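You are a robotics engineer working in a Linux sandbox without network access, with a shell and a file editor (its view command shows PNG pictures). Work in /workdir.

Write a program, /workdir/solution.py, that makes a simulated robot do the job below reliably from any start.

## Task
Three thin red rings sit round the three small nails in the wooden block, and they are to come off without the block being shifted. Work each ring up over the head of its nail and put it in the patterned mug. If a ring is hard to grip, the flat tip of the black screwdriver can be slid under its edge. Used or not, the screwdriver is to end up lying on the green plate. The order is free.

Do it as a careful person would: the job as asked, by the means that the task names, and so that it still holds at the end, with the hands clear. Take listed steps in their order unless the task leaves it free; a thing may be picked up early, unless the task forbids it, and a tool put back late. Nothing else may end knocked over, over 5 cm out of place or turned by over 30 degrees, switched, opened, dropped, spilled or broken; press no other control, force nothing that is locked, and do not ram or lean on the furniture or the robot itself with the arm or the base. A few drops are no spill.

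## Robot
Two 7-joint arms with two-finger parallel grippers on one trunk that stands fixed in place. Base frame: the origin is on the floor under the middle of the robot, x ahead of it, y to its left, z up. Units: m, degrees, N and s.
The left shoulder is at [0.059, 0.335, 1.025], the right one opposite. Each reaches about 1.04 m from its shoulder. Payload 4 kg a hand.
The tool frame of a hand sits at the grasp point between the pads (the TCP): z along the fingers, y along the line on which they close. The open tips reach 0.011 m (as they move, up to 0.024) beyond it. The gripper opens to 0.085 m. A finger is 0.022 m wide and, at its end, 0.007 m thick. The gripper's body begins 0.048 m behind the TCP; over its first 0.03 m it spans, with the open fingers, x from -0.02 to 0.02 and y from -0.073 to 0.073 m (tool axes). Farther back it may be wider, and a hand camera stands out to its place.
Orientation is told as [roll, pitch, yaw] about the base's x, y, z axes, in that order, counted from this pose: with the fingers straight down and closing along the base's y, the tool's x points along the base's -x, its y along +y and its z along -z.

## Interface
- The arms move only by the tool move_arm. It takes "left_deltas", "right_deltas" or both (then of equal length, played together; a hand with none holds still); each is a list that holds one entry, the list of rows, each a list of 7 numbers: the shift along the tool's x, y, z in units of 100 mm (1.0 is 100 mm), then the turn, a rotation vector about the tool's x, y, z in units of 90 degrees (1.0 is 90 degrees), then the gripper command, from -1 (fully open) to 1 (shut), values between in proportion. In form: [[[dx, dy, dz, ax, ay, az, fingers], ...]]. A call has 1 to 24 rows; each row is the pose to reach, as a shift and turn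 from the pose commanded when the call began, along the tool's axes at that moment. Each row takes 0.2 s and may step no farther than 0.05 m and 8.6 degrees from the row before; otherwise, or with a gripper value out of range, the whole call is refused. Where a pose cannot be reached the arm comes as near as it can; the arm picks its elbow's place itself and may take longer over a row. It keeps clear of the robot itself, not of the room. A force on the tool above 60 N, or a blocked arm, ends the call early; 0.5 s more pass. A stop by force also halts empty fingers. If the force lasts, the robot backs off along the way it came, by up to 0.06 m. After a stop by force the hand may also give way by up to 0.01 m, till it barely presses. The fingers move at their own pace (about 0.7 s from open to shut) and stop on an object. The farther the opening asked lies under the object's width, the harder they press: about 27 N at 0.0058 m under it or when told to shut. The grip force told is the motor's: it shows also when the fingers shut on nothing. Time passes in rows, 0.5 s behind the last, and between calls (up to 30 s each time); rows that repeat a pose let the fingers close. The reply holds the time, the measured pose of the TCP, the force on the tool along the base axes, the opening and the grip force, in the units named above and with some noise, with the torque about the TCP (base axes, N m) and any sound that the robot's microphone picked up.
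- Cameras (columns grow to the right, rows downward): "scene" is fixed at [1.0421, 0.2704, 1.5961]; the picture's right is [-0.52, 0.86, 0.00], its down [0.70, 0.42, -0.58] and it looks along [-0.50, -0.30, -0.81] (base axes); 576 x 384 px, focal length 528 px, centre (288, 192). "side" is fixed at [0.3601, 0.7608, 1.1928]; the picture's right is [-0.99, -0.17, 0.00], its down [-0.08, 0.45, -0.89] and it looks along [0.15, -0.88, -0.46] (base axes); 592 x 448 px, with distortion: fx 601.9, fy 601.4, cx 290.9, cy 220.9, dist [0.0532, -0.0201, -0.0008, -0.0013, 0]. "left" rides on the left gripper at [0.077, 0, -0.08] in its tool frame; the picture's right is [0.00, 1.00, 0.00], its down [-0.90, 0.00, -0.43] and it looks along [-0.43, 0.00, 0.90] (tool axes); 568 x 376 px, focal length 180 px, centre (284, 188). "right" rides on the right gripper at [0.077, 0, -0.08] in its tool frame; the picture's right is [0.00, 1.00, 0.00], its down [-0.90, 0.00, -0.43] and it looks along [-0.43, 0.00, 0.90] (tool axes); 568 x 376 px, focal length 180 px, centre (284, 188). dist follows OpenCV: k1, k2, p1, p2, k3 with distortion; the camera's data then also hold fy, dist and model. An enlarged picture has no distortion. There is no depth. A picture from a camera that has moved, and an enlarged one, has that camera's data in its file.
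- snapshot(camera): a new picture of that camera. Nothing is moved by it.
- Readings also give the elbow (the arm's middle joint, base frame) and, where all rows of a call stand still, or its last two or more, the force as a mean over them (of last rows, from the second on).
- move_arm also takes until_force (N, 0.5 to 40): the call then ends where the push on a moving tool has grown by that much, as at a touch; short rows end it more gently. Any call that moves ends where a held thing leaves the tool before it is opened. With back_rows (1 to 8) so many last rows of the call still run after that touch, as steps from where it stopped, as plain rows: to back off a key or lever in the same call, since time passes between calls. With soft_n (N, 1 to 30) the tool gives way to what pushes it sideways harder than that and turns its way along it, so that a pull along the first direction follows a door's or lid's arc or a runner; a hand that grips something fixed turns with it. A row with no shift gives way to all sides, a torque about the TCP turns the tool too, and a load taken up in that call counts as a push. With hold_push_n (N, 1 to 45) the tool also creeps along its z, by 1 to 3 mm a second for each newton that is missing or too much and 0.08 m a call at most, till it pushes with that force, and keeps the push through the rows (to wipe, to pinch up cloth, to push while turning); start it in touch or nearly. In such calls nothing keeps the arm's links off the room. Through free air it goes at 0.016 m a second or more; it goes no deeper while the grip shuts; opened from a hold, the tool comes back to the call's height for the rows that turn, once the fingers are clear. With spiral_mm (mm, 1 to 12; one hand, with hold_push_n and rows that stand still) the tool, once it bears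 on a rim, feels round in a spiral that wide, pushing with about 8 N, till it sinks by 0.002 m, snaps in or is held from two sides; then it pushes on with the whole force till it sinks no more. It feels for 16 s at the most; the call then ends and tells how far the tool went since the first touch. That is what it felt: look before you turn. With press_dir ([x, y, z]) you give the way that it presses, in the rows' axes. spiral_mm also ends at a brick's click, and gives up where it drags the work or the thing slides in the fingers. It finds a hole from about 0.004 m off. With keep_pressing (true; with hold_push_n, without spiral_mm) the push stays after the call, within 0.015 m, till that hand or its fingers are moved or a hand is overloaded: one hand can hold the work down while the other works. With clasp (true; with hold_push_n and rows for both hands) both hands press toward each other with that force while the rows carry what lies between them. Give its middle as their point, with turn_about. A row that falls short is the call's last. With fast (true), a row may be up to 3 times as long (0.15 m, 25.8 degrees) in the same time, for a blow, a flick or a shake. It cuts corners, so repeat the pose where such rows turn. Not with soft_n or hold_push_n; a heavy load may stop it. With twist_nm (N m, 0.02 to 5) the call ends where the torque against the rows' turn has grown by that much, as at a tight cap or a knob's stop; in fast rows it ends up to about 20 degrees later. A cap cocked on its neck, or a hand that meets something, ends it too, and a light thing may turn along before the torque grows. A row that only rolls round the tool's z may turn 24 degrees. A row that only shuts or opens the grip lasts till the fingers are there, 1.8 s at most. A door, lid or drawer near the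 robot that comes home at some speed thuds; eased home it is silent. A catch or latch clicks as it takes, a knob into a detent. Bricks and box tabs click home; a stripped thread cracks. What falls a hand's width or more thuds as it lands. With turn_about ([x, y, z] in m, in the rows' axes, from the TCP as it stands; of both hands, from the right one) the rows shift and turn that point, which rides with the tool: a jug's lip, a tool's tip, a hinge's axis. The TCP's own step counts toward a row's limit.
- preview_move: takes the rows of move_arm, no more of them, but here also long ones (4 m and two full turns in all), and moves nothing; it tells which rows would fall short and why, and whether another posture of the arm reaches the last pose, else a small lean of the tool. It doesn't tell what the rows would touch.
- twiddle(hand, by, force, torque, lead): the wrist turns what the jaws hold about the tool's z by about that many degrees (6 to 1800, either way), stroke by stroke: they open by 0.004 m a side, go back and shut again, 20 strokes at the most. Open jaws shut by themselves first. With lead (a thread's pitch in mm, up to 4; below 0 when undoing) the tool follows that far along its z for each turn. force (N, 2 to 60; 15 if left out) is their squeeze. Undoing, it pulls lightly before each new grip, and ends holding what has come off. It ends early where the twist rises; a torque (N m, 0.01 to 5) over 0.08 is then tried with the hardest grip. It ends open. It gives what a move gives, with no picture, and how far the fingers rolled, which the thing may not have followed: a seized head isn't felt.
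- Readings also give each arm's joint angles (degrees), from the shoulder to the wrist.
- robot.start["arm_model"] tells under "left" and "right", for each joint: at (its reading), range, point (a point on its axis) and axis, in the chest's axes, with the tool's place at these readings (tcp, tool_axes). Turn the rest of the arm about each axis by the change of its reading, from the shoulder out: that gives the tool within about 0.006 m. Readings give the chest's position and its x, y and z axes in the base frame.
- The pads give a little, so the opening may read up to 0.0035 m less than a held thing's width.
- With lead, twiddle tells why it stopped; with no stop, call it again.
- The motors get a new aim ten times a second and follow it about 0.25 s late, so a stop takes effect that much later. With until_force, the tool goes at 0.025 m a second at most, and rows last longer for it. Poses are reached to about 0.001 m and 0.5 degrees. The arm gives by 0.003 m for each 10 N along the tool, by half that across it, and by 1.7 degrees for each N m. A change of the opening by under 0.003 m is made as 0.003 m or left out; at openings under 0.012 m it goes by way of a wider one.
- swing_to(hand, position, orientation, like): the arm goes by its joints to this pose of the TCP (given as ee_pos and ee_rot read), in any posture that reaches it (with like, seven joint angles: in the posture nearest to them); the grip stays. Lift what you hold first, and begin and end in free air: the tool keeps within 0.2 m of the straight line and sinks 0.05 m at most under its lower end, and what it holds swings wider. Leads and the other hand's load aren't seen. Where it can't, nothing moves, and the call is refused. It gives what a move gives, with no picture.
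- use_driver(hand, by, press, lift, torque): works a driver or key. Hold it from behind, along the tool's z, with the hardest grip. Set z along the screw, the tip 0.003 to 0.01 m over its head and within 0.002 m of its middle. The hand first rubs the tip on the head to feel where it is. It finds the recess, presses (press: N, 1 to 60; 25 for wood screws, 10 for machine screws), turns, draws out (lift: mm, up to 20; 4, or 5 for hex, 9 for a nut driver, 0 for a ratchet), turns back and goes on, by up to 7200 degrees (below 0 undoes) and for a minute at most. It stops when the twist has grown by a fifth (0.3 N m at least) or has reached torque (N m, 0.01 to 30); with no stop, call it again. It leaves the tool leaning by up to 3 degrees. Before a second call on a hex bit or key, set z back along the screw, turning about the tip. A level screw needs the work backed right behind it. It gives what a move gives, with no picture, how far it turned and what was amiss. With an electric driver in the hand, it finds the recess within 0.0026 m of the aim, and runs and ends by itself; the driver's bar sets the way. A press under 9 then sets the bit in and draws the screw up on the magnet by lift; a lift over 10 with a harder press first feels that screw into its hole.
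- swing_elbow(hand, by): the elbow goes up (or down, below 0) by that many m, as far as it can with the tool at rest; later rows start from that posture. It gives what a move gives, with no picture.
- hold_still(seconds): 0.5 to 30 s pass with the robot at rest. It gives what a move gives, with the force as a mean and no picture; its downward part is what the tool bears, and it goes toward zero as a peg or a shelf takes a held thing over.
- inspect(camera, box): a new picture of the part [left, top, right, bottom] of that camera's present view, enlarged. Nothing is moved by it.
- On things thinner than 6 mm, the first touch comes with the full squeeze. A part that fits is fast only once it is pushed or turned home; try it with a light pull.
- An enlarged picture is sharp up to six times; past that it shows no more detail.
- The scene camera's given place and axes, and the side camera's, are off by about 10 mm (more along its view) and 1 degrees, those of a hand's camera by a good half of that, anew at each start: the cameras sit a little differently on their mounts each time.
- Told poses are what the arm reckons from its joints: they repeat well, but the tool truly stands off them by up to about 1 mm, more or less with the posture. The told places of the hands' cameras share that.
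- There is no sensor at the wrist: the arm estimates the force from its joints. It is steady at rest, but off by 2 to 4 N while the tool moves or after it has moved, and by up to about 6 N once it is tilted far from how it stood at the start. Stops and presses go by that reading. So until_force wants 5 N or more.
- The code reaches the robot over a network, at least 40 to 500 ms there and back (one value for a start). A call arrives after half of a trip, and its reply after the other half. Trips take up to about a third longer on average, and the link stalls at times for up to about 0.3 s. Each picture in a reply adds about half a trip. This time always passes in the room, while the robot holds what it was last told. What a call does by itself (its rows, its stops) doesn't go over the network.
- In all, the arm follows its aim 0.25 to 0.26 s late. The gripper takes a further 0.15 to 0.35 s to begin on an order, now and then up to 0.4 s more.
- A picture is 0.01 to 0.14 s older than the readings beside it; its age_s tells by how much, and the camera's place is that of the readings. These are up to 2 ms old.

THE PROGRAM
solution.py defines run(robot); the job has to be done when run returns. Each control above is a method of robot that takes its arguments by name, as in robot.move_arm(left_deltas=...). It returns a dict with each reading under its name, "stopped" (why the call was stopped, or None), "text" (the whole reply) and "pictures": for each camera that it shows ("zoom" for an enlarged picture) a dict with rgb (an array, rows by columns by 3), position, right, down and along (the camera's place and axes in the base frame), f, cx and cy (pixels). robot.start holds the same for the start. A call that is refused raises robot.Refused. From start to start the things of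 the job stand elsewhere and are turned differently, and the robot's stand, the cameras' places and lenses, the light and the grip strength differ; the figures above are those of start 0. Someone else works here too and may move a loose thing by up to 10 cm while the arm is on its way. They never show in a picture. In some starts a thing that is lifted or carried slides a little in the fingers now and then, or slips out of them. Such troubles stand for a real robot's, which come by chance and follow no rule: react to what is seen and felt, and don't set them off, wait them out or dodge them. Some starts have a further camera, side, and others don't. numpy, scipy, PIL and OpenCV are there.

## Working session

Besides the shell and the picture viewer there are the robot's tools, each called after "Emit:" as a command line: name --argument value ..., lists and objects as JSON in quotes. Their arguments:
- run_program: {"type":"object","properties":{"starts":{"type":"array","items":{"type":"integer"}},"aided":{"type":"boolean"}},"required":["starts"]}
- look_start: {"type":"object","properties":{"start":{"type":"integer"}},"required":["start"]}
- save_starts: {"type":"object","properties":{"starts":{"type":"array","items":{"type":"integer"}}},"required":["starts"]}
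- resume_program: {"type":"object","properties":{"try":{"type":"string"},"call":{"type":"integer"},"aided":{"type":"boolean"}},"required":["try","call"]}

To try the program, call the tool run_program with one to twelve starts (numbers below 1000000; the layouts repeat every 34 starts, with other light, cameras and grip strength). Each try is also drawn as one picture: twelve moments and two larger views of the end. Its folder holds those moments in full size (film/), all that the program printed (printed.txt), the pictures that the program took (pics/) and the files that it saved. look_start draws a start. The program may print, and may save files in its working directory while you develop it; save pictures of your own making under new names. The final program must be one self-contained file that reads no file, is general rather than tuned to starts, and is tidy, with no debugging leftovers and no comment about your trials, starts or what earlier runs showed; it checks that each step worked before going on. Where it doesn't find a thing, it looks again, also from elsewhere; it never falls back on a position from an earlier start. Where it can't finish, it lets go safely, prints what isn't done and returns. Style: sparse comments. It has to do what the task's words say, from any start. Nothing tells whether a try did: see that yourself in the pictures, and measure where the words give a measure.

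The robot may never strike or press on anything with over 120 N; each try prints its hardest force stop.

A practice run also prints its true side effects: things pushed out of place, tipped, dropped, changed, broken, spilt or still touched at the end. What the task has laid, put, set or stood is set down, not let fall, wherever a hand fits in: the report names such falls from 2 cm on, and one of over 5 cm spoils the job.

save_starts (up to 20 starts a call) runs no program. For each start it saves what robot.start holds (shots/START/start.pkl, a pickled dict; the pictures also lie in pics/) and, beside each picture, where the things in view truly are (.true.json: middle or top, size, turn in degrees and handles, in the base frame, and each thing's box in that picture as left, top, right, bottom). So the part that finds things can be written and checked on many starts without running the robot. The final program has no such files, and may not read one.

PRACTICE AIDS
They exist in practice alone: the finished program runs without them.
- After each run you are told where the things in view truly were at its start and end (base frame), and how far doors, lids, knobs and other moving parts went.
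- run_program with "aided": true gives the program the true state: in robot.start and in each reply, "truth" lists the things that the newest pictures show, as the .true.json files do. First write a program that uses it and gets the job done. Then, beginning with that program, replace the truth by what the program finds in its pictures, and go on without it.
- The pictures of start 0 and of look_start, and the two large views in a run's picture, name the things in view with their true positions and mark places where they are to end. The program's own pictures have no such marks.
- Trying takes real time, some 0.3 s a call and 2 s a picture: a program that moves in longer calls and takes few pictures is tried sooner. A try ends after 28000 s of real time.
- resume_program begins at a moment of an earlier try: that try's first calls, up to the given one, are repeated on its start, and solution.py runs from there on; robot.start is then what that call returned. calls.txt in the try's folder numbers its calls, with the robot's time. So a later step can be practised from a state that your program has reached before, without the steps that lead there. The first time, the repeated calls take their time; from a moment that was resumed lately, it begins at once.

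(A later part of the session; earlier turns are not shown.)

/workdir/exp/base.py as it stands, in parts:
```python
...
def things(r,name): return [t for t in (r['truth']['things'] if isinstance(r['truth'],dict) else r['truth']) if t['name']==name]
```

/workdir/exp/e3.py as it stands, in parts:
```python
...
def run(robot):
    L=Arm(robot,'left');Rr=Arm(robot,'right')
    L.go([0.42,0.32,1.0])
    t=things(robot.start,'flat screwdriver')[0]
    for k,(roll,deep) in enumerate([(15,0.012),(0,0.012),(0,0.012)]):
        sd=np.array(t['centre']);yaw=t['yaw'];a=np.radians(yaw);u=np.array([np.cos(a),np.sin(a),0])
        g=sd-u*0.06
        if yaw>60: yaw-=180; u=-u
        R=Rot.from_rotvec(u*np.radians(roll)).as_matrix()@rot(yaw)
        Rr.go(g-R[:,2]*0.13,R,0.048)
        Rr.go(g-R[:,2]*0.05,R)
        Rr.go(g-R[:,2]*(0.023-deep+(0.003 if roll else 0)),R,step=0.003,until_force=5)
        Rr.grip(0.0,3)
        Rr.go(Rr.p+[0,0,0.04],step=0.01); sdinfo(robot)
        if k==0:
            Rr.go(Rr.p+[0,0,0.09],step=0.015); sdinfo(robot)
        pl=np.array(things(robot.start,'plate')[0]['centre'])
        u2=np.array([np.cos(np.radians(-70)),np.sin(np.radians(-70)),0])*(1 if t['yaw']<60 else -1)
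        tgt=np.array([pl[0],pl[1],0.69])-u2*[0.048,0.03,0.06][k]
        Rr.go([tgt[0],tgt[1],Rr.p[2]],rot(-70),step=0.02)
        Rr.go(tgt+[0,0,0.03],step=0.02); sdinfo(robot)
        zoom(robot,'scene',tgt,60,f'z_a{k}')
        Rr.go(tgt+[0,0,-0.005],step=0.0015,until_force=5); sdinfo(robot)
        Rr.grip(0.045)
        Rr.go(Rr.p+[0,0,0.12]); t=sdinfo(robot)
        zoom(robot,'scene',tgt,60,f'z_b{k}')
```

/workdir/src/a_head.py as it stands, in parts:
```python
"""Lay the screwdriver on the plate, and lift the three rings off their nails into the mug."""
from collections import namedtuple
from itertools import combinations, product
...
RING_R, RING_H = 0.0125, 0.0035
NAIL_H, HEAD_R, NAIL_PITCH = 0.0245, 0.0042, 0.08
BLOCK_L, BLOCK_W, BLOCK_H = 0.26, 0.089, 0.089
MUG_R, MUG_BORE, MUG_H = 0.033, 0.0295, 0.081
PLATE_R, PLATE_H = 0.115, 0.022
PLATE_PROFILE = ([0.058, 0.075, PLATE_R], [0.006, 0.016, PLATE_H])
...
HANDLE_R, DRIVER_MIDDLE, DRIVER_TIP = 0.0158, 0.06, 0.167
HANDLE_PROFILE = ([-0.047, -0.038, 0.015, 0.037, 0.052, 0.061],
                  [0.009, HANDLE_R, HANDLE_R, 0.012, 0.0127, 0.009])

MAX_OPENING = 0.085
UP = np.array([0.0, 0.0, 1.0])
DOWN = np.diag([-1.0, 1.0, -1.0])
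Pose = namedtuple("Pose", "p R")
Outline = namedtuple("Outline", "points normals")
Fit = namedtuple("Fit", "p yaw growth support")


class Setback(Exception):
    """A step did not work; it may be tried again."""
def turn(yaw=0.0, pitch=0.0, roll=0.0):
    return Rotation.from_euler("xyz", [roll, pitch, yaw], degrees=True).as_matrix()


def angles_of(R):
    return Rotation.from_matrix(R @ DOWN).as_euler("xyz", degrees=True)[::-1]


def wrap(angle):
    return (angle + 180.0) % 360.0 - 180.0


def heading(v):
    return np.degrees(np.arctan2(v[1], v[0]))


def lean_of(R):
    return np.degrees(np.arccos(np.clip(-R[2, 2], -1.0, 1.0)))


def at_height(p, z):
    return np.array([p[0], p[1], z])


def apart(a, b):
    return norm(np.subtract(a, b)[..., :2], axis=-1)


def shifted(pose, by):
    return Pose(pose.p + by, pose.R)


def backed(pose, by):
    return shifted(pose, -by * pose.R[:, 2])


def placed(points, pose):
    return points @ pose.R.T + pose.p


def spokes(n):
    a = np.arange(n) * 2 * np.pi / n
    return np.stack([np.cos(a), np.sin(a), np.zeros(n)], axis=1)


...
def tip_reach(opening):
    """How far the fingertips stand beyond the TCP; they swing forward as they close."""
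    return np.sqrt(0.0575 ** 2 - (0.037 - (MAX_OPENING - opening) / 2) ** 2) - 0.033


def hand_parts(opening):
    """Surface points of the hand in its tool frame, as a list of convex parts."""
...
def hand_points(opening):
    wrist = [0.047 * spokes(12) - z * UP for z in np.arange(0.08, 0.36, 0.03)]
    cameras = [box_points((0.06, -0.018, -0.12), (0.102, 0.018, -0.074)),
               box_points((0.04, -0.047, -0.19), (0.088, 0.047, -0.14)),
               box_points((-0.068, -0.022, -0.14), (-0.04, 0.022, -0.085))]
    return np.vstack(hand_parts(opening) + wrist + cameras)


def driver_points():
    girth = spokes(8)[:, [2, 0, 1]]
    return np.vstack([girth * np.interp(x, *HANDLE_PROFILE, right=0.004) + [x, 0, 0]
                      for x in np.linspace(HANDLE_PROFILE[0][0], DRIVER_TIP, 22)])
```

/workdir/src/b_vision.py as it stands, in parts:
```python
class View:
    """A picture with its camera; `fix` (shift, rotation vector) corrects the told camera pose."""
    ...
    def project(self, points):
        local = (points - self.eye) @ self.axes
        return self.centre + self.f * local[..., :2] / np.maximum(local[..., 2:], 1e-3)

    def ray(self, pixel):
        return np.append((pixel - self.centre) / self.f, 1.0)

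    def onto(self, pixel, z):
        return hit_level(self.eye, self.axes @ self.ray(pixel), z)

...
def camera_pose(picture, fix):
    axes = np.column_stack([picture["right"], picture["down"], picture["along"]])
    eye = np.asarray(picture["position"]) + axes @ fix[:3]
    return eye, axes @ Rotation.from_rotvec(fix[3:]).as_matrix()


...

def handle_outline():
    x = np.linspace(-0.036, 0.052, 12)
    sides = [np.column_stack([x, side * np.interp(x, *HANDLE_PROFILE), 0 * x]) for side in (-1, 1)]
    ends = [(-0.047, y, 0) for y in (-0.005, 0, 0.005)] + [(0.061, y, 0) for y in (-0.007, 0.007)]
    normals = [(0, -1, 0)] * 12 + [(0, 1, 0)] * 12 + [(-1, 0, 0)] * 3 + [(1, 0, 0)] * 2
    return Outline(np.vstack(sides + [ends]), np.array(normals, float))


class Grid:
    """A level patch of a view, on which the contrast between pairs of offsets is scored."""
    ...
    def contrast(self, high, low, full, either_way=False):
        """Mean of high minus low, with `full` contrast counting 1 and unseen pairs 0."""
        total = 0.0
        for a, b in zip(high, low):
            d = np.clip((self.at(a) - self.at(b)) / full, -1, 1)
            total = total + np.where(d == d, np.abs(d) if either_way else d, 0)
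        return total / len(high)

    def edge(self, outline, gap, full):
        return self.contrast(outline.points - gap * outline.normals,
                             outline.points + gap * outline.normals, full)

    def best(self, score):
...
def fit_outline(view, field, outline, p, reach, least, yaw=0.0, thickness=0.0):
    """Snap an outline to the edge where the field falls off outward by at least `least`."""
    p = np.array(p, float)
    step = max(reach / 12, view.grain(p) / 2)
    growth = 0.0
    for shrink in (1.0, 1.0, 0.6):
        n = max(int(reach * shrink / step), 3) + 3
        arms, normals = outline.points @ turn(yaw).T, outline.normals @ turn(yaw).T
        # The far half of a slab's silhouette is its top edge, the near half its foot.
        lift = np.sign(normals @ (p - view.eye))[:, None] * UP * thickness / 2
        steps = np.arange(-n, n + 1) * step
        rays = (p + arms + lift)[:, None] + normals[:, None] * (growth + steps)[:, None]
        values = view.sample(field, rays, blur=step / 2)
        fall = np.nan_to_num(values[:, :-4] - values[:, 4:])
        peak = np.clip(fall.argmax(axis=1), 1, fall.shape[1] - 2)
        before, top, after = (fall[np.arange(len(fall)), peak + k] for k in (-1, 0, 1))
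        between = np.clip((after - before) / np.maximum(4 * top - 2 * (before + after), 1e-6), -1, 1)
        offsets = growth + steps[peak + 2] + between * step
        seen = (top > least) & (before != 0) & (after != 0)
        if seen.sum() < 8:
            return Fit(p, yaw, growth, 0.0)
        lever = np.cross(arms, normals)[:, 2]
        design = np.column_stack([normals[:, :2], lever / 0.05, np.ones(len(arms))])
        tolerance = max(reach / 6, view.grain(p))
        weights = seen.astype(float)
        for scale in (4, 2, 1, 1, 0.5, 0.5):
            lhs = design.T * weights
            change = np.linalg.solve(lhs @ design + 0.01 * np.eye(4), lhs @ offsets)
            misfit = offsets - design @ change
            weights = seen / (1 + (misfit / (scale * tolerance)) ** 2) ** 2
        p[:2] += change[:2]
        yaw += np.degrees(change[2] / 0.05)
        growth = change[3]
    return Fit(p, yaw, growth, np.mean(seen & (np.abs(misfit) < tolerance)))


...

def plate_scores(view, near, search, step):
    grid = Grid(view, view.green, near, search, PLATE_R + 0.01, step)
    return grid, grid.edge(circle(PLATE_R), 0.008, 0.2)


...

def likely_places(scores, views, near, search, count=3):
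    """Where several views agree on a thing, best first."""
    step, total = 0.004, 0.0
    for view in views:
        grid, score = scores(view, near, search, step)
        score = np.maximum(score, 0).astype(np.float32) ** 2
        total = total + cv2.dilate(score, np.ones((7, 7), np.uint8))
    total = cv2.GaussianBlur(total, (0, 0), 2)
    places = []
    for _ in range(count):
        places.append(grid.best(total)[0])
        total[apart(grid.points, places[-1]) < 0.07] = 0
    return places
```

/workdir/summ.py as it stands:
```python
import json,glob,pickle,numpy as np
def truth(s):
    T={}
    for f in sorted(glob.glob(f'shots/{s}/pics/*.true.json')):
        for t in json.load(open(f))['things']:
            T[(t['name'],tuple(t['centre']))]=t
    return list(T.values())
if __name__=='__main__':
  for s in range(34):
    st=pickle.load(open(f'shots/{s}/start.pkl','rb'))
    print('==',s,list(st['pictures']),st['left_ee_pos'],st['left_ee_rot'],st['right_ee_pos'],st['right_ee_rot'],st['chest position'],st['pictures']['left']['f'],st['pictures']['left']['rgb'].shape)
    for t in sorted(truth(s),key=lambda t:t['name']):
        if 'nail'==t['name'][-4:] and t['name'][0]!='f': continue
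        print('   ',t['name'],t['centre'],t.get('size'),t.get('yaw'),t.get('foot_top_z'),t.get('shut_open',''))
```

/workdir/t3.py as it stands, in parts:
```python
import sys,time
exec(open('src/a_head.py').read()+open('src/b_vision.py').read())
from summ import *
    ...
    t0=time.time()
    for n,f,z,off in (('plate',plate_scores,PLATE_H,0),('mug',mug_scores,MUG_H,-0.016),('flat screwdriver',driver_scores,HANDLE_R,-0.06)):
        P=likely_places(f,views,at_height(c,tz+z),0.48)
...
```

View /workdir/v/t4.png

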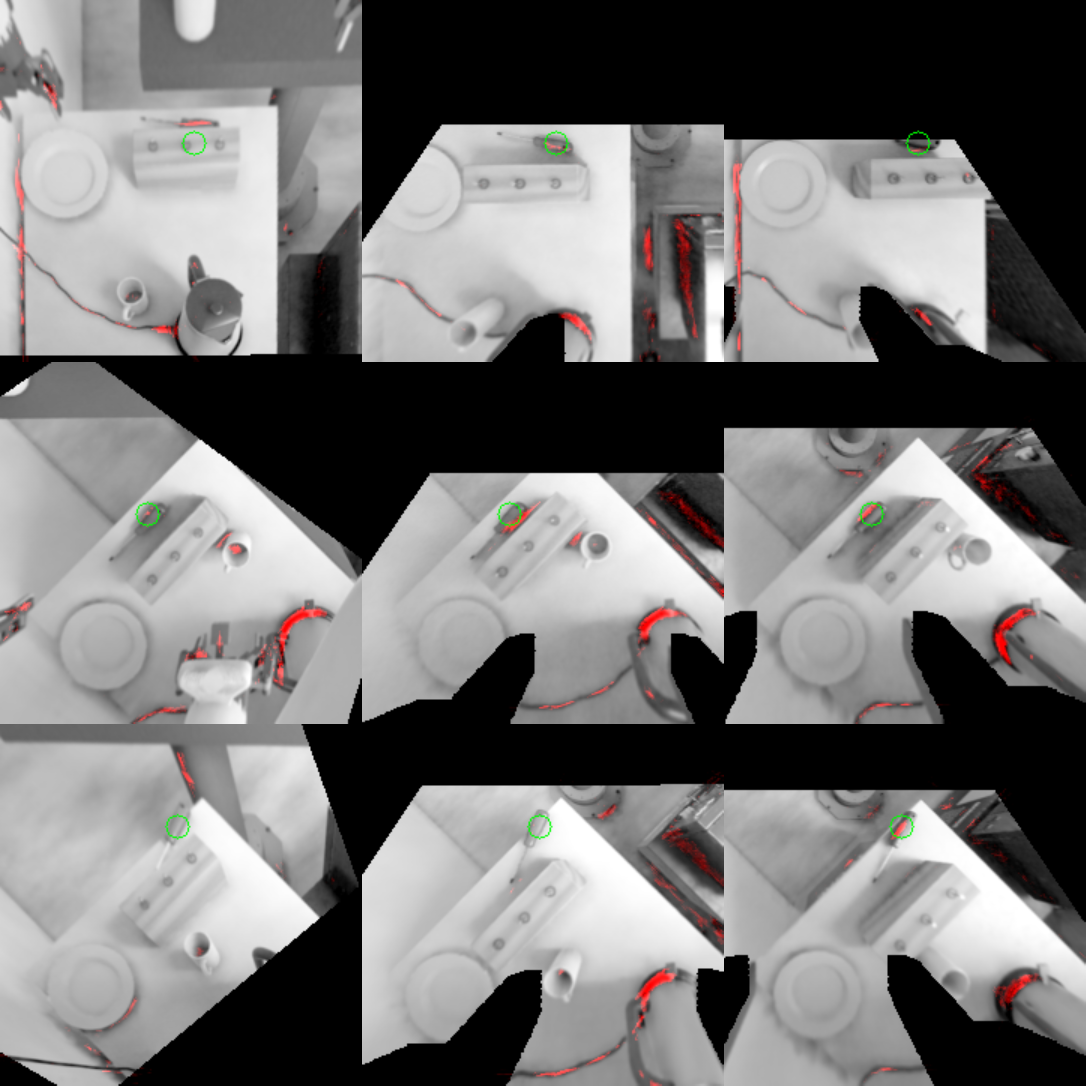

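```bash
cd /workdir && python - <<'EOF'
import pickle,os,numpy as np
st=pickle.load(open('shots/0/start.pkl','rb'))
print([k for k in st]); print(st['arm_model']['right'])
print({k:(v if k!='rgb' else v.shape) for k,v in st['pictures']['left'].items()})
rows=[]
for s in sorted(map(int,os.listdir('shots'))):
    st=pickle.load(open(f'shots/{s}/start.pkl','rb'))
    d=[c for c,p in st['pictures'].items() if 'dist' in p]
    if d!=['side']: print(s,d)
    rows.append(st['chest position']+st['left_ee_pos']+st['left_ee_rot']+st['right_ee_pos']+st['right_ee_rot']+[st['left_joint angles'][6],st['right_joint angles'][6],st['pictures']['left']['f'],st['pictures']['right']['f']])
    if s in (4,38): print(rows[-1], st['left_joint angles'], st['right_joint angles'])
rows=np.array(rows); print(rows.min(0)); print(rows.max(0))
EOF
cat runs/007_start0/printed.txt | head -12; ls runs/007_start0/pics | head; cat runs/007_start0/pics/$(ls runs/007_start0/pics | grep zoom | grep json | head -1)
```

```text
['stopped', 'text', 'time', 'left_ee_pos', 'left_ee_rot', 'left_wrist_force', 'left_torque', 'left_grip_width', 'left_finger_force', 'left_joint angles', 'left_elbow', 'right_ee_pos', 'right_ee_rot', 'right_wrist_force', 'right_torque', 'right_grip_width', 'right_finger_force', 'right_joint angles', 'right_elbow', 'chest position', 'chest axes', 'pictures', 'arm_model']
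{'at': [2.3, 33.67, -38.16, 72.16, 20.24, 80.71, 141.1], 'range': [[-175.0, 175.0], [-126.0, 126.0], [-175.0, 175.0], [2.0, 145.0], [-175.0, 175.0], [-117.0, 117.0], [-175.0, 175.0]], 'point': [[0.06, -0.33, -0.1284], [0.0602, -0.3354, 0.0], [0.177, -0.3371, 0.1751], [0.2901, -0.3275, 0.3524], [0.4468, -0.1935, 0.3212], [0.5281, -0.1277, 0.3042], [0.528, -0.1273, 0.1368]], 'axis': [[0.0, 0.0, 1.0], [-0.0401, 0.9992, 0.0], [-0.5539, -0.0223, -0.8323], [-0.5454, 0.765, 0.3426], [-0.7685, -0.6195, 0.16], [-0.6275, 0.7786, 0.0011], [-0.0004, -0.0017, 1.0]], 'slides': [False, False, False, False, False, False, False], 'tcp': [0.5281, -0.1271, -0.0053], 'tool_axes': [[-1.0, 0.0006, -0.0004], [0.0006, 1.0, 0.0017], [0.0004, 0.0017, -1.0]]}
{'position': array([0.3912, 0.2774, 1.1133]), 'right': array([-5.2e-03,  1.0e+00, -1.0e-04]), 'down': array([0.9025, 0.0047, 0.4307]), 'along': array([ 0.4307,  0.0022, -0.9025]), 'f': 180.5, 'cx': 284.0, 'cy': 188.0, 'age_s': 0.1, 'rgb': (376, 568, 3)}
[-0.0, 0.0, 1.0248, 0.3749, -0.0259, 1.0004, 0.0, 0.0, -0.1, 0.4328, -0.5579, 1.0596, 0.0, 0.0, -0.1, 130.4, -141.0, 180.5, 180.5] [46.1, 24.9, -3.4, 83.1, 1.5, 72.0, 130.4] [-14.0, 18.2, 24.7, 83.3, -7.6, 80.2, -141.0]
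[-0.0001, -0.0001, 1.025, 0.4542, -0.0711, 1.06, 0.0, 0.0, 0.0, 0.4558, -0.6317, 0.9541, -0.1, 0.0, -0.1, 139.8, -135.7, 180.5, 180.5] [51.8, 36.1, 14.4, 53.5, -8.5, 91.2, 139.8] [-28.0, 30.1, 15.1, 84.2, -8.2, 66.8, -135.7]
[-2.0000e-04 -3.0000e-04  1.0246e+00  3.7300e-01 -8.9500e-02  9.4990e-01
 -2.0000e-01 -2.0000e-01 -1.0000e-01  3.7220e-01 -6.3170e-01  9.5280e-01
 -1.0000e-01 -2.0000e-01 -4.0000e-01 -1.5920e+02 -1.4410e+02  1.8050e+02
  1.8050e+02]
[ 3.0000e-04  3.0000e-04  1.0250e+00  5.8030e-01  3.8520e-01  1.0602e+00
  1.0000e-01  1.0000e-01  3.0000e-01  5.8190e-01 -7.6500e-02  1.0600e+00
  2.0000e-01  2.0000e-01  2.0000e-01  1.6850e+02  1.4790e+02  1.8050e+02
  1.8050e+02]
1.0 left [0.4199, 0.3197, 1.0001] [-0.1, -0.1, 0.2] F [1.9, -0.4, 0.9] w 0.0853 0.0 None []
3.2 right [0.4072, 0.0417, 0.798] [15.0, -0.1, -37.3] F [-2.3, -0.3, -0.4] w 0.0482 0.1 None []
4.1 right [0.4215, 0.0602, 0.7218] [14.8, 0.0, -36.7] F [-1.3, 0.3, 0.6] w 0.0482 0.1 None []
7.3 right [0.4249, 0.0658, 0.6861] [15.2, -0.1, -37.2] F [-0.9, -0.5, 0.1] w 0.0479 0.1 None []
8.9 right [0.4251, 0.0659, 0.6865] [15.3, -0.1, -37.2] F [0.0, 0.1, 0.0] w 0.0338 26.5 None []
10.4 right [0.4254, 0.0655, 0.7266] [15.2, -0.1, -37.3] F [-0.6, 0.4, -2.3] w 0.0338 26.4 None []
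   SD [{'name': 'flat screwdriver', 'centre': [0.477, 0.033, 0.713], 'size': [0.214, 0.034, 0.031], 'yaw': -35.0, 'tilt': 0, 'foot_top_z': [0.697, 0.729], 'handles': [[0.427, 0.068, 0.713]]}] [{'name': 'plate', 'centre': [0.765, -0.185, 0.669], 'size': [0.23, 0.23, 0.022], 'yaw': 171.0, 'tilt': 0, 'foot_top_z': [0.658, 0.68]}]
12.3 right [0.4257, 0.0651, 0.8165] [15.2, 0.0, -37.3] F [-2.6, 0.5, -1.5] w 0.0338 26.6 None []
   SD [{'name': 'flat screwdriver', 'centre': [0.477, 0.033, 0.803], 'size': [0.214, 0.034, 0.031], 'yaw': -35.0, 'tilt': 0, 'foot_top_z': [0.787, 0.819], 'handles': [[0.428, 0.068, 0.802]]}] [{'name': 'plate', 'centre': [0.765, -0.185, 0.669], 'size': [0.23, 0.23, 0.022], 'yaw': 171.0, 'tilt': 0, 'foot_top_z': [0.658, 0.68]}]
17.1 right [0.7499, -0.1381, 0.8157] [0.2, 0.2, -69.9] F [-0.7, 0.7, -0.3] w 0.0338 26.5 None []
18.8 right [0.7483, -0.1408, 0.7199] [0.2, 0.2, -69.9] F [0.3, 0.6, -1.4] w 0.0338 26.7 None []
   SD [{'name': 'flat screwdriver', 'centre': [0.771, -0.197, 0.705], 'size': [0.214, 0.034, 0.031], 'yaw': -68.0, 'tilt': 18, 'foot_top_z': [0.683, 0.727], 'handles': [[0.748, -0.141, 0.706]]}] [{'name': 'plate', 'centre': [0.765, -0.185, 0.669], 'size': [0.23, 0.23, 0.022], 'yaw': 171.0, 'tilt': 0, 'foot_top_z': [0.658, 0.68]}]
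000_left.json
000_left.png
000_right.json
000_right.png
000_scene.json
000_scene.png
000_side.json
000_side.png
008_right.json
008_right.png
{"position": [1.0421, 0.2704, 1.5961], "right": [-0.5162, 0.8565, 0.0], "down": [0.6957, 0.4193, -0.5832], "along": [-0.4995, -0.301, -0.8123], "f": 1688.1, "cx": 624.0, "cy": -60.8, "age_s": 0.111}
```

```bash
cd /workdir && cat > t5.py <<'EOF'
exec(open('src/a_head.py').read())
from summ import *
for s in range(34):
    T={t['name']:t for t in truth(s)}
    b=T['blocking with nails'];t=T['flat screwdriver']
    rings=np.array([x['centre'] for x in truth(s) if x['name']=='hose washer']); rings=rings[np.argsort(rings[:,1])]
    byaw=heading(rings[-1]-rings[0]); bp=at_height(b['centre'],0.747)
    g=np.array(t['centre'])-0.06*turn(t['yaw'])[:,0]; g[2]=0.658+HANDLE_R
    def clear(P):
        l=(P-bp)@turn(byaw)+[0,0,BLOCK_H/2]
        return norm(np.maximum(np.abs(l)-[BLOCK_L/2,BLOCK_W/2,BLOCK_H/2],0),axis=1).min()
    best=[]
    for w in (0.046,):
      H=hand_points(w)
      for flip,roll,pitch in product((0,180),range(-30,31,3),range(-40,41,10)):
        R=turn(t['yaw']+flip,0,roll)@turn(0,pitch)@DOWN
        P=H@R.T+g
        back=(0.658+0.002-P[:,2].min())/-R[2,2]
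        P=P-back*R[:,2]
        depth=tip_reach(0.033)-back
        c=min(clear(P),clear(P-0.02*R[:,2]))
        if c>0.004: best.append((round(depth*1000,1),flip,roll,pitch,round(c*1000,1)))
    best.sort(key=lambda b:-b[0])
    l=(g-bp)@turn(byaw)
    print(s,np.round(l[:2],3),round(wrap(t['yaw']-byaw)),best[:1])
EOF
python t5.py
```

```text
0 [0.096 0.109] -172 [(np.float64(12.4), 0, 6, 0, np.float64(6.9))]
1 [0.141 0.152] -162 [(np.float64(15.5), 0, 0, 0, np.float64(40.3))]
2 [0.094 0.144] -164 [(np.float64(15.5), 0, 0, 0, np.float64(30.1))]
3 [0.021 0.103] 179 [(np.float64(10.9), 0, 9, 0, np.float64(7.8))]
4 [0.041 0.107] 168 [(np.float64(12.4), 0, 6, 0, np.float64(4.0))]
5 [-0.165  0.15 ] -1 [(np.float64(15.5), 0, 0, 0, np.float64(42.1))]
6 [0.092 0.103] 165 [(np.float64(10.9), 0, 9, 0, np.float64(5.2))]
7 [-0.074  0.138] -15 [(np.float64(15.5), 0, 0, 0, np.float64(24.5))]
8 [-0.01  0.11] 180 [(np.float64(13.9), 0, 3, 0, np.float64(5.5))]
9 [0.003 0.141] 6 [(np.float64(15.5), 0, 0, 0, np.float64(28.4))]
10 [-0.122  0.133] 4 [(np.float64(15.5), 0, 0, 0, np.float64(22.6))]
11 [-0.041  0.149] -169 [(np.float64(15.5), 0, 0, 0, np.float64(35.6))]
12 [-0.041  0.084] -1 [(np.float64(4.9), 0, -21, 0, np.float64(4.7))]
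13 [0.076 0.124] 175 [(np.float64(15.5), 0, 0, 0, np.float64(12.5))]
14 [0.02  0.093] 160 [(np.float64(6.4), 0, 6, 40, np.float64(6.6))]
15 [-0.114  0.124] -179 [(np.float64(15.5), 0, 0, 0, np.float64(13.8))]
16 [0.067 0.088] 174 [(np.float64(4.9), 0, 21, 0, np.float64(7.2))]
17 [-0.322  0.135] 1 [(np.float64(15.5), 0, 0, 0, np.float64(143.5))]
18 [-0.011  0.11 ] -180 [(np.float64(13.9), 0, 3, 0, np.float64(5.6))]
19 [-0.146  0.141] -2 [(np.float64(15.5), 0, 0, 0, np.float64(29.9))]
20 [-0.007  0.103] -6 [(np.float64(10.9), 0, -9, 0, np.float64(6.7))]
21 [-0.095  0.136] -16 [(np.float64(15.5), 0, 0, 0, np.float64(22.7))]
22 [-0.085  0.116] 3 [(np.float64(15.5), 0, 0, 0, np.float64(5.2))]
23 [-0.011  0.11 ] -180 [(np.float64(13.9), 0, 3, 0, np.float64(5.6))]
24 [0.039 0.143] -180 [(np.float64(15.5), 0, 0, 0, np.float64(31.9))]
25 [0.036 0.12 ] 174 [(np.float64(15.5), 0, 0, 0, np.float64(8.6))]
26 [0.108 0.106] -173 [(np.float64(12.4), 0, 6, 0, np.float64(4.3))]
27 [0.036 0.138] -179 [(np.float64(15.5), 0, 0, 0, np.float64(27.2))]
28 [-0.011  0.11 ] -180 [(np.float64(13.9), 0, 3, 0, np.float64(5.6))]
29 [-0.01  0.11] -180 [(np.float64(13.9), 0, 3, 0, np.float64(4.9))]
30 [-0.071  0.115] 8 [(np.float64(15.5), 0, 0, 0, np.float64(4.2))]
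31 [0.049 0.1  ] 168 [(np.float64(9.4), 0, 12, 0, np.float64(6.3))]
32 [0.019 0.133] -166 [(np.float64(15.5), 0, 0, 0, np.float64(19.4))]
33 [-0.087  0.092] -4 [(np.float64(6.4), 0, -18, 0, np.float64(7.7))]
```

```bash
cd /workdir && python - <<'EOF'
s=open('src/a_head.py').read()
a=s.index('def angles_of(R):'); b=s.index('def wrap(')
s=s[:a]+'''def tilt(lean):
    return Rotation.from_rotvec([lean[1], -lean[0], 0.0], degrees=True).as_matrix()


def facing(stance):
    """The hand's orientation for a stance: its yaw, and the fingers' lean toward x and y."""
    return tilt(stance[1:]) @ turn(stance[0]) @ DOWN


def stance_of(R):
    level = norm(R[:2, 2])
    lean = R[:2, 2] * np.degrees(np.arctan2(level, -R[2, 2])) / max(level, 1e-9)
    return np.append(heading(-tilt(lean).T @ R[:, 0]), lean)


def angle_between(a, b):
    return np.degrees(np.arccos(np.clip((np.trace(a.T @ b) - 1) / 2, -1.0, 1.0)))


'''+s[b:]
a=s.index('def lean_of(R):'); b=s.index('def at_height(')
s=s[:a]+s[b:]
s=s.replace('''def placed(points, pose):''','''def backed_to(pose, z):
    return backed(pose, (pose.p[2] - z) / pose.R[2, 2])


def placed(points, pose):''')
s=s.replace('from collections import namedtuple','import heapq\nfrom collections import namedtuple')
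s=s.replace('''MAX_OPENING = 0.085
''','''MAX_OPENING, WRIST_LENGTH, WRIST_RANGE, ROLL_RANGE = 0.085, 0.31, (0.265, 0.72), 165
''')
s=s.replace('''Fit = namedtuple("Fit", "p yaw growth support")
''','''Fit = namedtuple("Fit", "p yaw growth support", defaults=(0.0, 0.0, 0.0))
Kind = namedtuple("Kind", "name height radius scores find")
''')
open('src/a_head.py','w').write(s)

s=open('src/b_vision.py').read()
s=s.replace('''        lift = np.sign(normals @ (p - view.eye))[:, None] * UP * thickness / 2
''','''        lift = np.outer(np.sign(np.sum(normals * (p + arms - view.eye), axis=1)), UP * thickness / 2)
''')
s=s.replace('''            change = np.linalg.solve(lhs @ design + 0.01 * np.eye(4), lhs @ offsets)''','''            change = np.linalg.solve(lhs @ design + np.diag([0.01, 0.01, 0.01, 1]), lhs @ offsets)''')
s=s.replace('''def handle_outline():''','''def block_outline():
    normals = np.repeat(spokes(4).round(), [6, 14, 6, 14], axis=0)
    along = np.concatenate([np.linspace(-0.9, 0.9, n) for n in (6, 14, 6, 14)])
    points = normals + np.cross(UP, normals) * along[:, None]
    return Outline(points * [BLOCK_L / 2, BLOCK_W / 2, 0], normals)


def handle_outline():''')
s=s.replace('''    def edge(self, outline, gap, full):
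        return self.contrast(outline.points - gap * outline.normals,
                             outline.points + gap * outline.normals, full)
''','''    def edge(self, outline, gap, full, yaw=0.0):
        inner, outer = ((outline.points + d * outline.normals) @ turn(yaw).T for d in (-gap, gap))
        return self.contrast(inner, outer, full)
''')
s=s.replace('''def plate_scores(''','''def block_scores(view, near, search, step):
    grid = Grid(view, -view.grey, near, search, 0.16, step)
    return grid, np.max([grid.edge(block_outline(), 0.012, 0.4, yaw) for yaw in range(0, 180, 6)], axis=0)


def find_block(view, near, search):
    grid = Grid(view, -view.grey, near, search, 0.16, 0.004)
    p, _, yaw = max((grid.best(grid.edge(block_outline(), 0.012, 0.4, yaw)) + (yaw,)
                     for yaw in range(0, 180, 4)), key=lambda found: found[1])
    fit = fit_outline(view, -view.grey, block_outline(), p - UP * BLOCK_H / 2, 0.018, 0.12, yaw, BLOCK_H)
    good = fit.support > 0.5 and abs(fit.growth) < 0.004
    return fit._replace(p=at_height(fit.p, near[2])) if good else None


def plate_scores(''')
s=s.replace('''    total = cv2.GaussianBlur(total, (0, 0), 2)
''','''    total = cv2.GaussianBlur(total, (0, 0), 2) / (1 + (apart(grid.points, near) / 0.35) ** 2)
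''')
s=s.replace('def likely_places(scores, views, near, search, count=3):','def likely_places(kind, views, near, search=0.48, count=3):').replace('grid, score = scores(view, near, search, step)','grid, score = kind.scores(view, near, search, step)')
s=s.replace('''def likely_places(''','''BLOCK = Kind("block", BLOCK_H, 0.15, block_scores, find_block)
PLATE = Kind("plate", PLATE_H, PLATE_R, plate_scores, find_plate)
MUG = Kind("mug", MUG_H, MUG_R, mug_scores, find_mug)
DRIVER = Kind("screwdriver", HANDLE_R, DRIVER_TIP, driver_scores, find_driver)


def likely_places(''')
s+='''

def solve_mount(sightings, rings):
    """The correction to a hand camera's pose, and the rings' places, from (view, pixel, ring) triples."""
    def residuals(x):
        misses = [x[:3] / 0.006, x[3:6] / 0.012]
        points = np.column_stack([x[7:].reshape(-1, 2), np.full(len(rings), x[6])])
        for view, pixel, index in sightings:
            eye, axes = camera_pose(view.picture, x[:6])
            local = (points[index] - eye) @ axes
            misses.append((local - view.ray(pixel) * local[2])[:2] / 0.0004)
        return np.concatenate(misses)

    guess = np.concatenate([np.zeros(6), [rings[0, 2]], rings[:, :2].ravel()])
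    result = least_squares(residuals, guess, x_scale=0.01)
    x, miss = result.x, 0.0004 * np.abs(result.fun[6:]).max()
    return x[:6], np.column_stack([x[7:].reshape(-1, 2), np.full(len(rings), x[6])]), miss
'''
open('src/b_vision.py','w').write(s)

s=open('t3.py').read()
s=s.replace("('plate',plate_scores,","('plate',PLATE,").replace("('mug',mug_scores,","('mug',MUG,").replace("driver_scores,HANDLE_R","DRIVER,HANDLE_R")
open('t3.py','w').write(s)
EOF
cat > src/c_arm.py <<'EOF'


class Arm:
    def __init__(self, robot, name):
        self.robot, self.name = robot, name
        self.read(robot.start)
        model = robot.start["arm_model"][name]
        self.shoulder = np.add(robot.start["chest position"], model["point"][1])
        self.roll_sign = np.sign(model["axis"][6][2])
        self.lens = robot.start["pictures"][name]
        eye, axes = camera_pose(self.lens, np.zeros(6))
        self.mount = Pose((eye - self.pose.p) @ self.pose.R, self.pose.R.T @ axes)
        self.fix = None
        self.opening = MAX_OPENING
        self.taken_at = None

    def read(self, reply):
        R = turn(*reply[f"{self.name}_ee_rot"][::-1]) @ DOWN
        self.pose = Pose(np.array(reply[f"{self.name}_ee_pos"]), R)
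        self.width = reply[f"{self.name}_grip_width"]
        self.roll = reply[f"{self.name}_joint angles"][6]
        return reply

    def view(self, picture):
        hand = [placed(part, self.pose) for part in hand_parts(min(self.width, MAX_OPENING))]
        return View(picture, self.fix, hand)

    def look(self, centre=None, half=0.0):
        """The hand camera's whole view, or its enlargement of a level square about `centre`."""
        if centre is None:
            return self.view(self.read(self.robot.snapshot(camera=self.name))["pictures"][self.name])
        axes = self.pose.R @ self.mount.R
        told = dict(zip(("right", "down", "along"), axes.T), position=placed(self.mount.p, self.pose))
        pixels = View({**self.lens, **told}, self.fix).project(centre + half * spokes(16))
        size = np.array(self.lens["rgb"].shape[1::-1])
        low, high = np.clip(pixels.min(axis=0), 0, size), np.clip(pixels.max(axis=0), 0, size)
        extent = np.maximum(high - low, 64)
        low = np.clip((low + high - extent) / 2, 0, size - extent)
        box = [int(v) for v in np.append(low, low + extent)]
        return self.view(self.read(self.robot.inspect(camera=self.name, box=box))["pictures"]["zoom"])

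    def wrist(self, pose):
        return backed(pose, WRIST_LENGTH).p - self.shoulder

    def twist(self, pose):
        return stance_of(pose.R)[0] - heading(self.wrist(pose))

    def roll_at(self, pose):
        """Roughly where the last joint would stand at this pose."""
        return wrap(self.roll + self.roll_sign * (self.twist(pose) - self.twist(self.pose)))

    def effort(self, poses):
        """A cost for going through these poses; infinite beyond the arm's range."""
        spans = [norm(self.wrist(pose)) for pose in poses]
        slack = min(min(spans) - WRIST_RANGE[0], WRIST_RANGE[1] - max(spans))
        if slack < 0:
            return np.inf
        rolls = np.array([self.roll] + [self.roll_at(pose) for pose in poses])
        spare = ROLL_RANGE - np.abs(rolls[1:]).max()
        if spare < 0:
            return np.inf
        return np.abs(np.diff(rolls)).sum() / 200 + max(0, 1 - spare / 30) + max(0, 0.4 - slack / 0.04)

    def route(self, poses, step):
        """Small steps through the poses, turning the way round that the last joint allows."""
        steps = []
        for a, b in zip([self.pose] + poses, poses):
            start = stance_of(a.R)
            change = stance_of(b.R) - start
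            swing = wrap(heading(self.wrist(b)) - heading(self.wrist(a)))
            change[0] = self.roll_sign * (self.roll_at(b) - self.roll_at(a)) + swing
            n = int(max(norm(b.p - a.p) / step, norm(change) / 7)) + 1
            steps += [Pose(a.p + t * (b.p - a.p), facing(start + t * change))
                      for t in np.linspace(0, 1, n + 1)[1:]]
        return steps

    def transit(self, poses):
        """Up, across and down to the first pose, then straight on through the others."""
        z = max(self.pose.p[2], poses[0].p[2])
        if apart(self.pose.p, poses[0].p) < 0.03:
            return poses
        corners = [pose for pose in (self.pose, poses[0]) if pose.p[2] < z - 0.005]
        return [Pose(at_height(pose.p, z), pose.R) for pose in corners] + poses

    def rows(self, poses):
        p, R = self.pose
        grip = 1 - 2 * self.opening / MAX_OPENING
        rows = [[*(pose.p - p) @ R * 10, *Rotation.from_matrix(R.T @ pose.R).as_rotvec(degrees=True) / 90,
                 grip] for pose in poses]
        return {f"{self.name}_deltas": [np.array(rows).tolist()]}

    def can_follow(self, poses):
        steps = self.route(poses, 0.03)
        reply = self.robot.preview_move(**self.rows(steps[::-(len(steps) // 24 + 1)][::-1]))
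        return "short" not in reply["text"].replace("none", "") or True

    def move(self, poses, step=0.04, guard=None):
        """Go through the poses. With a guard force, stop at a touch and tell whether there was one."""
        steps = self.route(poses, step)
        options = {"until_force": guard} if guard else {}
        for first in range(0, len(steps), 23):
            reply = self.read(self.robot.move_arm(**self.rows(steps[first:first + 23]), **options))
            if guard and "as much as was asked" in (reply["stopped"] or ""):
                return True
            if reply["stopped"]:
                raise Setback(f"the {self.name} arm stopped: {reply['stopped']}")
            goal = steps[:first + 23][-1]
            if norm(goal.p - self.pose.p) > 0.006 or angle_between(goal.R, self.pose.R) > 2.5:
                raise Setback(f"the {self.name} arm fell short")
        return False

    def set_fingers(self, opening):
        self.opening = opening
        self.read(self.robot.move_arm(**self.rows([self.pose] * 3)))

    def holds(self):
        return self.taken_at is not None and self.width > self.opening + 0.0015
EOF
cat > src/d_bench.py <<'EOF'


def disc_distance(points, centre, radius, top):
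    return np.hypot(np.maximum(apart(points, centre) - radius, 0), np.maximum(points[:, 2] - top, 0))


class Bench:
    """What is known of the things on the table, and the choice of hand poses among them."""

    def __init__(self):
        self.table = 0.0
        self.places = {}

    @property
    def cruise(self):
        """A height of the TCP at which the hand passes over all the job's things."""
        return self.table + BLOCK_H + 0.078

    def set_block(self, rings):
        self.table = rings[0, 2] - RING_H / 2 - BLOCK_H
        self.places[BLOCK] = Fit(rings.mean(axis=0), heading(rings[2] - rings[0]))

    def spot(self, kind):
        p = self.places[kind].p
        return at_height(p, (self.ground(p) if kind is DRIVER else self.table) + kind.height)

    def frame(self, kind):
        return Pose(self.spot(kind), turn(self.places[kind].yaw))

    def nails(self):
        return placed(np.outer([-1, 0, 1], [NAIL_PITCH, 0, 0]), self.frame(BLOCK))

    def ground(self, p):
        return self.table + np.interp(apart(p, self.places[PLATE].p), *PLATE_PROFILE, right=0.0)

    def off_block(self, points):
        top, R = self.frame(BLOCK)
        half = np.array([BLOCK_L, BLOCK_W, BLOCK_H]) / 2
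        return norm(np.maximum(np.abs((points - top) @ R + half * UP) - half, 0), axis=-1)

    def ring_place(self, view, pixel):
        """Where a ring seen at this pixel lies: on the block, the plate or the table."""
        p = view.onto(pixel, self.table + BLOCK_H + RING_H / 2)
        if self.off_block(p) > RING_H:
            for _ in range(3):
                p = view.onto(pixel, self.ground(p) + RING_H / 2)
        return p

    def clearance(self, points, ignore):
        mug, (grip, R) = self.spot(MUG), self.frame(DRIVER)
        gaps = [self.off_block(points), disc_distance(points, mug, MUG_R, mug[2]),
                disc_distance(points, mug, MUG_R + 0.03, mug[2] - 0.01)]
        gaps += [disc_distance(points, nail, HEAD_R, nail[2] + NAIL_H) for nail in self.nails()]
        over_plate = apart(points, self.places[PLATE].p) < PLATE_R + 0.003
        if ignore is not DRIVER:
            local = (points - grip) @ R
            along = np.clip(local[:, 0], HANDLE_PROFILE[0][0], DRIVER_TIP)
            gaps.append(norm(local - np.outer(along, [1, 0, 0]), axis=1)
                        - np.interp(along, *HANDLE_PROFILE, right=0.004))
        gaps.append(np.where(over_plate, points[:, 2] - self.ground(points), 1.0))
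        return np.min(gaps)

    def known_room(self, arm):
        """Half-planes bounding the area spanned by the shoulder and the things: beyond it may be a wall."""
        corners = [placed(block_outline().points, self.frame(BLOCK)), self.spot(MUG) + MUG_R * spokes(8),
                   self.spot(PLATE) + PLATE_R * spokes(16), arm.shoulder + 0.15 * spokes(6),
                   self.spot(DRIVER) + 0.05 * spokes(6)]
        return ConvexHull(np.vstack(corners)[:, :2]).equations

    def choose(self, arm, options, body, ignore=None):
        """Of (cost, poses) options, the best that the arm can follow with room around `body`."""
        room = self.known_room(arm)
        queue = [(cost + arm.effort(poses), i, False, poses) for i, (cost, poses) in enumerate(options)]
        queue = [entry for entry in queue if np.isfinite(entry[0])]
        heapq.heapify(queue)
        refused = []
        while queue and len(refused) < 12:
            cost, i, weighed, poses = heapq.heappop(queue)
            if any(angle_between(R, poses[-1].R) < 10 for R in refused):
                continue
            way = arm.transit(poses)
            if weighed:
                if arm.can_follow(way):
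                    return poses
                refused.append(poses[-1].R)
                continue
            end = placed(body, poses[-1])
            gap = self.clearance(end, ignore)
            if gap > 0.002:
                swept = np.vstack([placed(body, pose) for pose in arm.route(way, 0.02)])
                gap = self.clearance(swept[swept[:, 2] < self.cruise], ignore) if swept[:, 2].min() < self.cruise else gap
            if gap > 0.002:
                outside = (end[:, :2] @ room[:, :2].T + room[:, 2]).max()
                cost += max(0, 0.008 - gap) / 0.002 + max(0, outside) / 0.03
                heapq.heappush(queue, (cost, i, True, poses))
        raise Setback(f"the {arm.name} arm has no clear way")

    def vantage(self, arm, point, z, stance=None):
        """A pose at height z from which the hand camera sees the point."""
        options = []
        for option in product(range(-180, 180, 20), range(-32, 33, 8), range(-32, 33, 8)):
            if norm(option[1:]) > 36:
                continue
            R = facing(option)
            off = np.subtract(option, option[:1] + (0, 0) if stance is None else stance)
            pose = backed_to(Pose(point - 0.045 * R[:, 0], R), z)
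            options.append((abs(wrap(off[0])) / 20 + norm(off[1:]) / 8, [pose]))
        return self.choose(arm, options, hand_points(arm.width))

    def ring_plan(self, arm, ring):
        """Poses over a ring and just short of the surface under it, with both fingertips level."""
        fingers, options = hand_points(RING_OPEN), []
        for yaw, pitch in product(range(0, 360, 10), (0, 3, -3, 6, -6, 10, -10, 15, -15, 22, -22)):
            R = turn(yaw, pitch) @ DOWN
            pinch = np.array([-0.005 * np.clip(pitch / 10, -1, 1), 0, tip_reach(2 * RING_R)])
            z = ring[2] - RING_H / 2 + 0.008 - (fingers @ R[2]).min()
            p = ring - R @ pinch
            options.append((abs(pitch) / 5, [Pose(at_height(p, self.cruise), R), Pose(at_height(p, z), R)]))
        return self.choose(arm, options, fingers)

    def mug_plan(self, arm):
        """Poses with the mug in full view, and with the fingertips just above its mouth."""
        mouth, options = self.spot(MUG), []
        for yaw, pitch in product(range(0, 360, 10), range(-24, 25, 4)):
            R = turn(yaw, pitch) @ DOWN
            centre = mouth - 0.006 * R[:, 2]
            hover = backed_to(Pose(centre - 0.025 * R[:, 0], R), self.cruise)
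            options.append((abs(pitch) / 8, [hover, Pose(at_height(centre, mouth[2] + 0.038), R)]))
        return self.choose(arm, options, hand_points(arm.width))

    def driver_plan(self, arm):
        """Poses over the handle and astride it, the fingertips as deep as the table allows."""
        (grip, level), fingers, options = self.frame(DRIVER), hand_points(DRIVER_OPEN), []
        for flip, roll, pitch in product((0, 180), range(-30, 31, 3), range(-40, 41, 5)):
            R = level @ turn(flip, 0, roll) @ turn(0, pitch) @ DOWN
            pose = backed_to(Pose(grip, R), grip[2] - HANDLE_R + 0.0035 - (fingers @ R[2]).min())
            depth = tip_reach(2 * HANDLE_R) - norm(pose.p - grip)
            if depth > 0.001:
                cost = max(0, 0.012 - depth) / 0.003 + abs(roll) / 15 + abs(pitch) / 15
                options.append((cost, [backed_to(pose, self.cruise), pose]))
        return self.choose(arm, options, fingers, DRIVER)

    def plate_plan(self, arm, held):
        """A low way round the block to the plate for a screwdriver that sits at `held` in the tool frame."""
        along, options = self.frame(BLOCK).R[:, 0], []
        for yaw, roll, pitch in product(range(0, 360, 15), range(-20, 21, 5), (0, -4)):
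            lying = turn(yaw, pitch, roll) @ held.R.T
            if abs(np.degrees(np.arcsin(lying[2, 1]))) > 21:
                continue
            p = self.spot(PLATE) - DRIVER_OFFSET * turn(yaw)[:, 0]
            ready = Pose(at_height(p, self.table + DRIVER_REST + 0.014) - lying @ held.p, lying)
            for rise, share in ((0.018, 0.0), (0.018, 0.7), (0.018, 1.0), (0.06, 0.0), (0.115, 0.0)):
                hover = shifted(ready, rise * UP)
                corner = arm.pose.p + share * along * (along @ (hover.p - arm.pose.p))
                cost = abs(lying[2, 1]) / 0.15 + abs(pitch) / 4 + share / 2 + rise / 0.03
                options.append((cost, [Pose(at_height(corner, hover.p[2]), arm.pose.R), hover, ready]))
        body = np.vstack([hand_points(arm.width), placed(driver_points(), held)])
        return self.choose(arm, options, body, DRIVER)

    def driver_on_plate(self):
        ends = placed(np.outer([-0.03, DRIVER_MIDDLE, DRIVER_TIP - 0.03], [1, 0, 0]), self.frame(DRIVER))
        return np.all(apart(ends, self.spot(PLATE)) < [PLATE_R, PLATE_R / 2, PLATE_R + 0.01])
EOF
python t3.py 2>&1 | awk -F'|' '{printf "%s%s%s%s;", substr($1,1,4), $2,$3,$4}' | tr ';' '\n' | grep BAD
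```

```text
 26  plate 8  mug 3  flat  41 BAD [41, 464, 256] 1.4
 65  plate 9  mug 2  flat  38 BAD [38, 33, 195] 1.6
140  plate 15  mug 8  flat  42 BAD [42, 41, 290] 1.3
```

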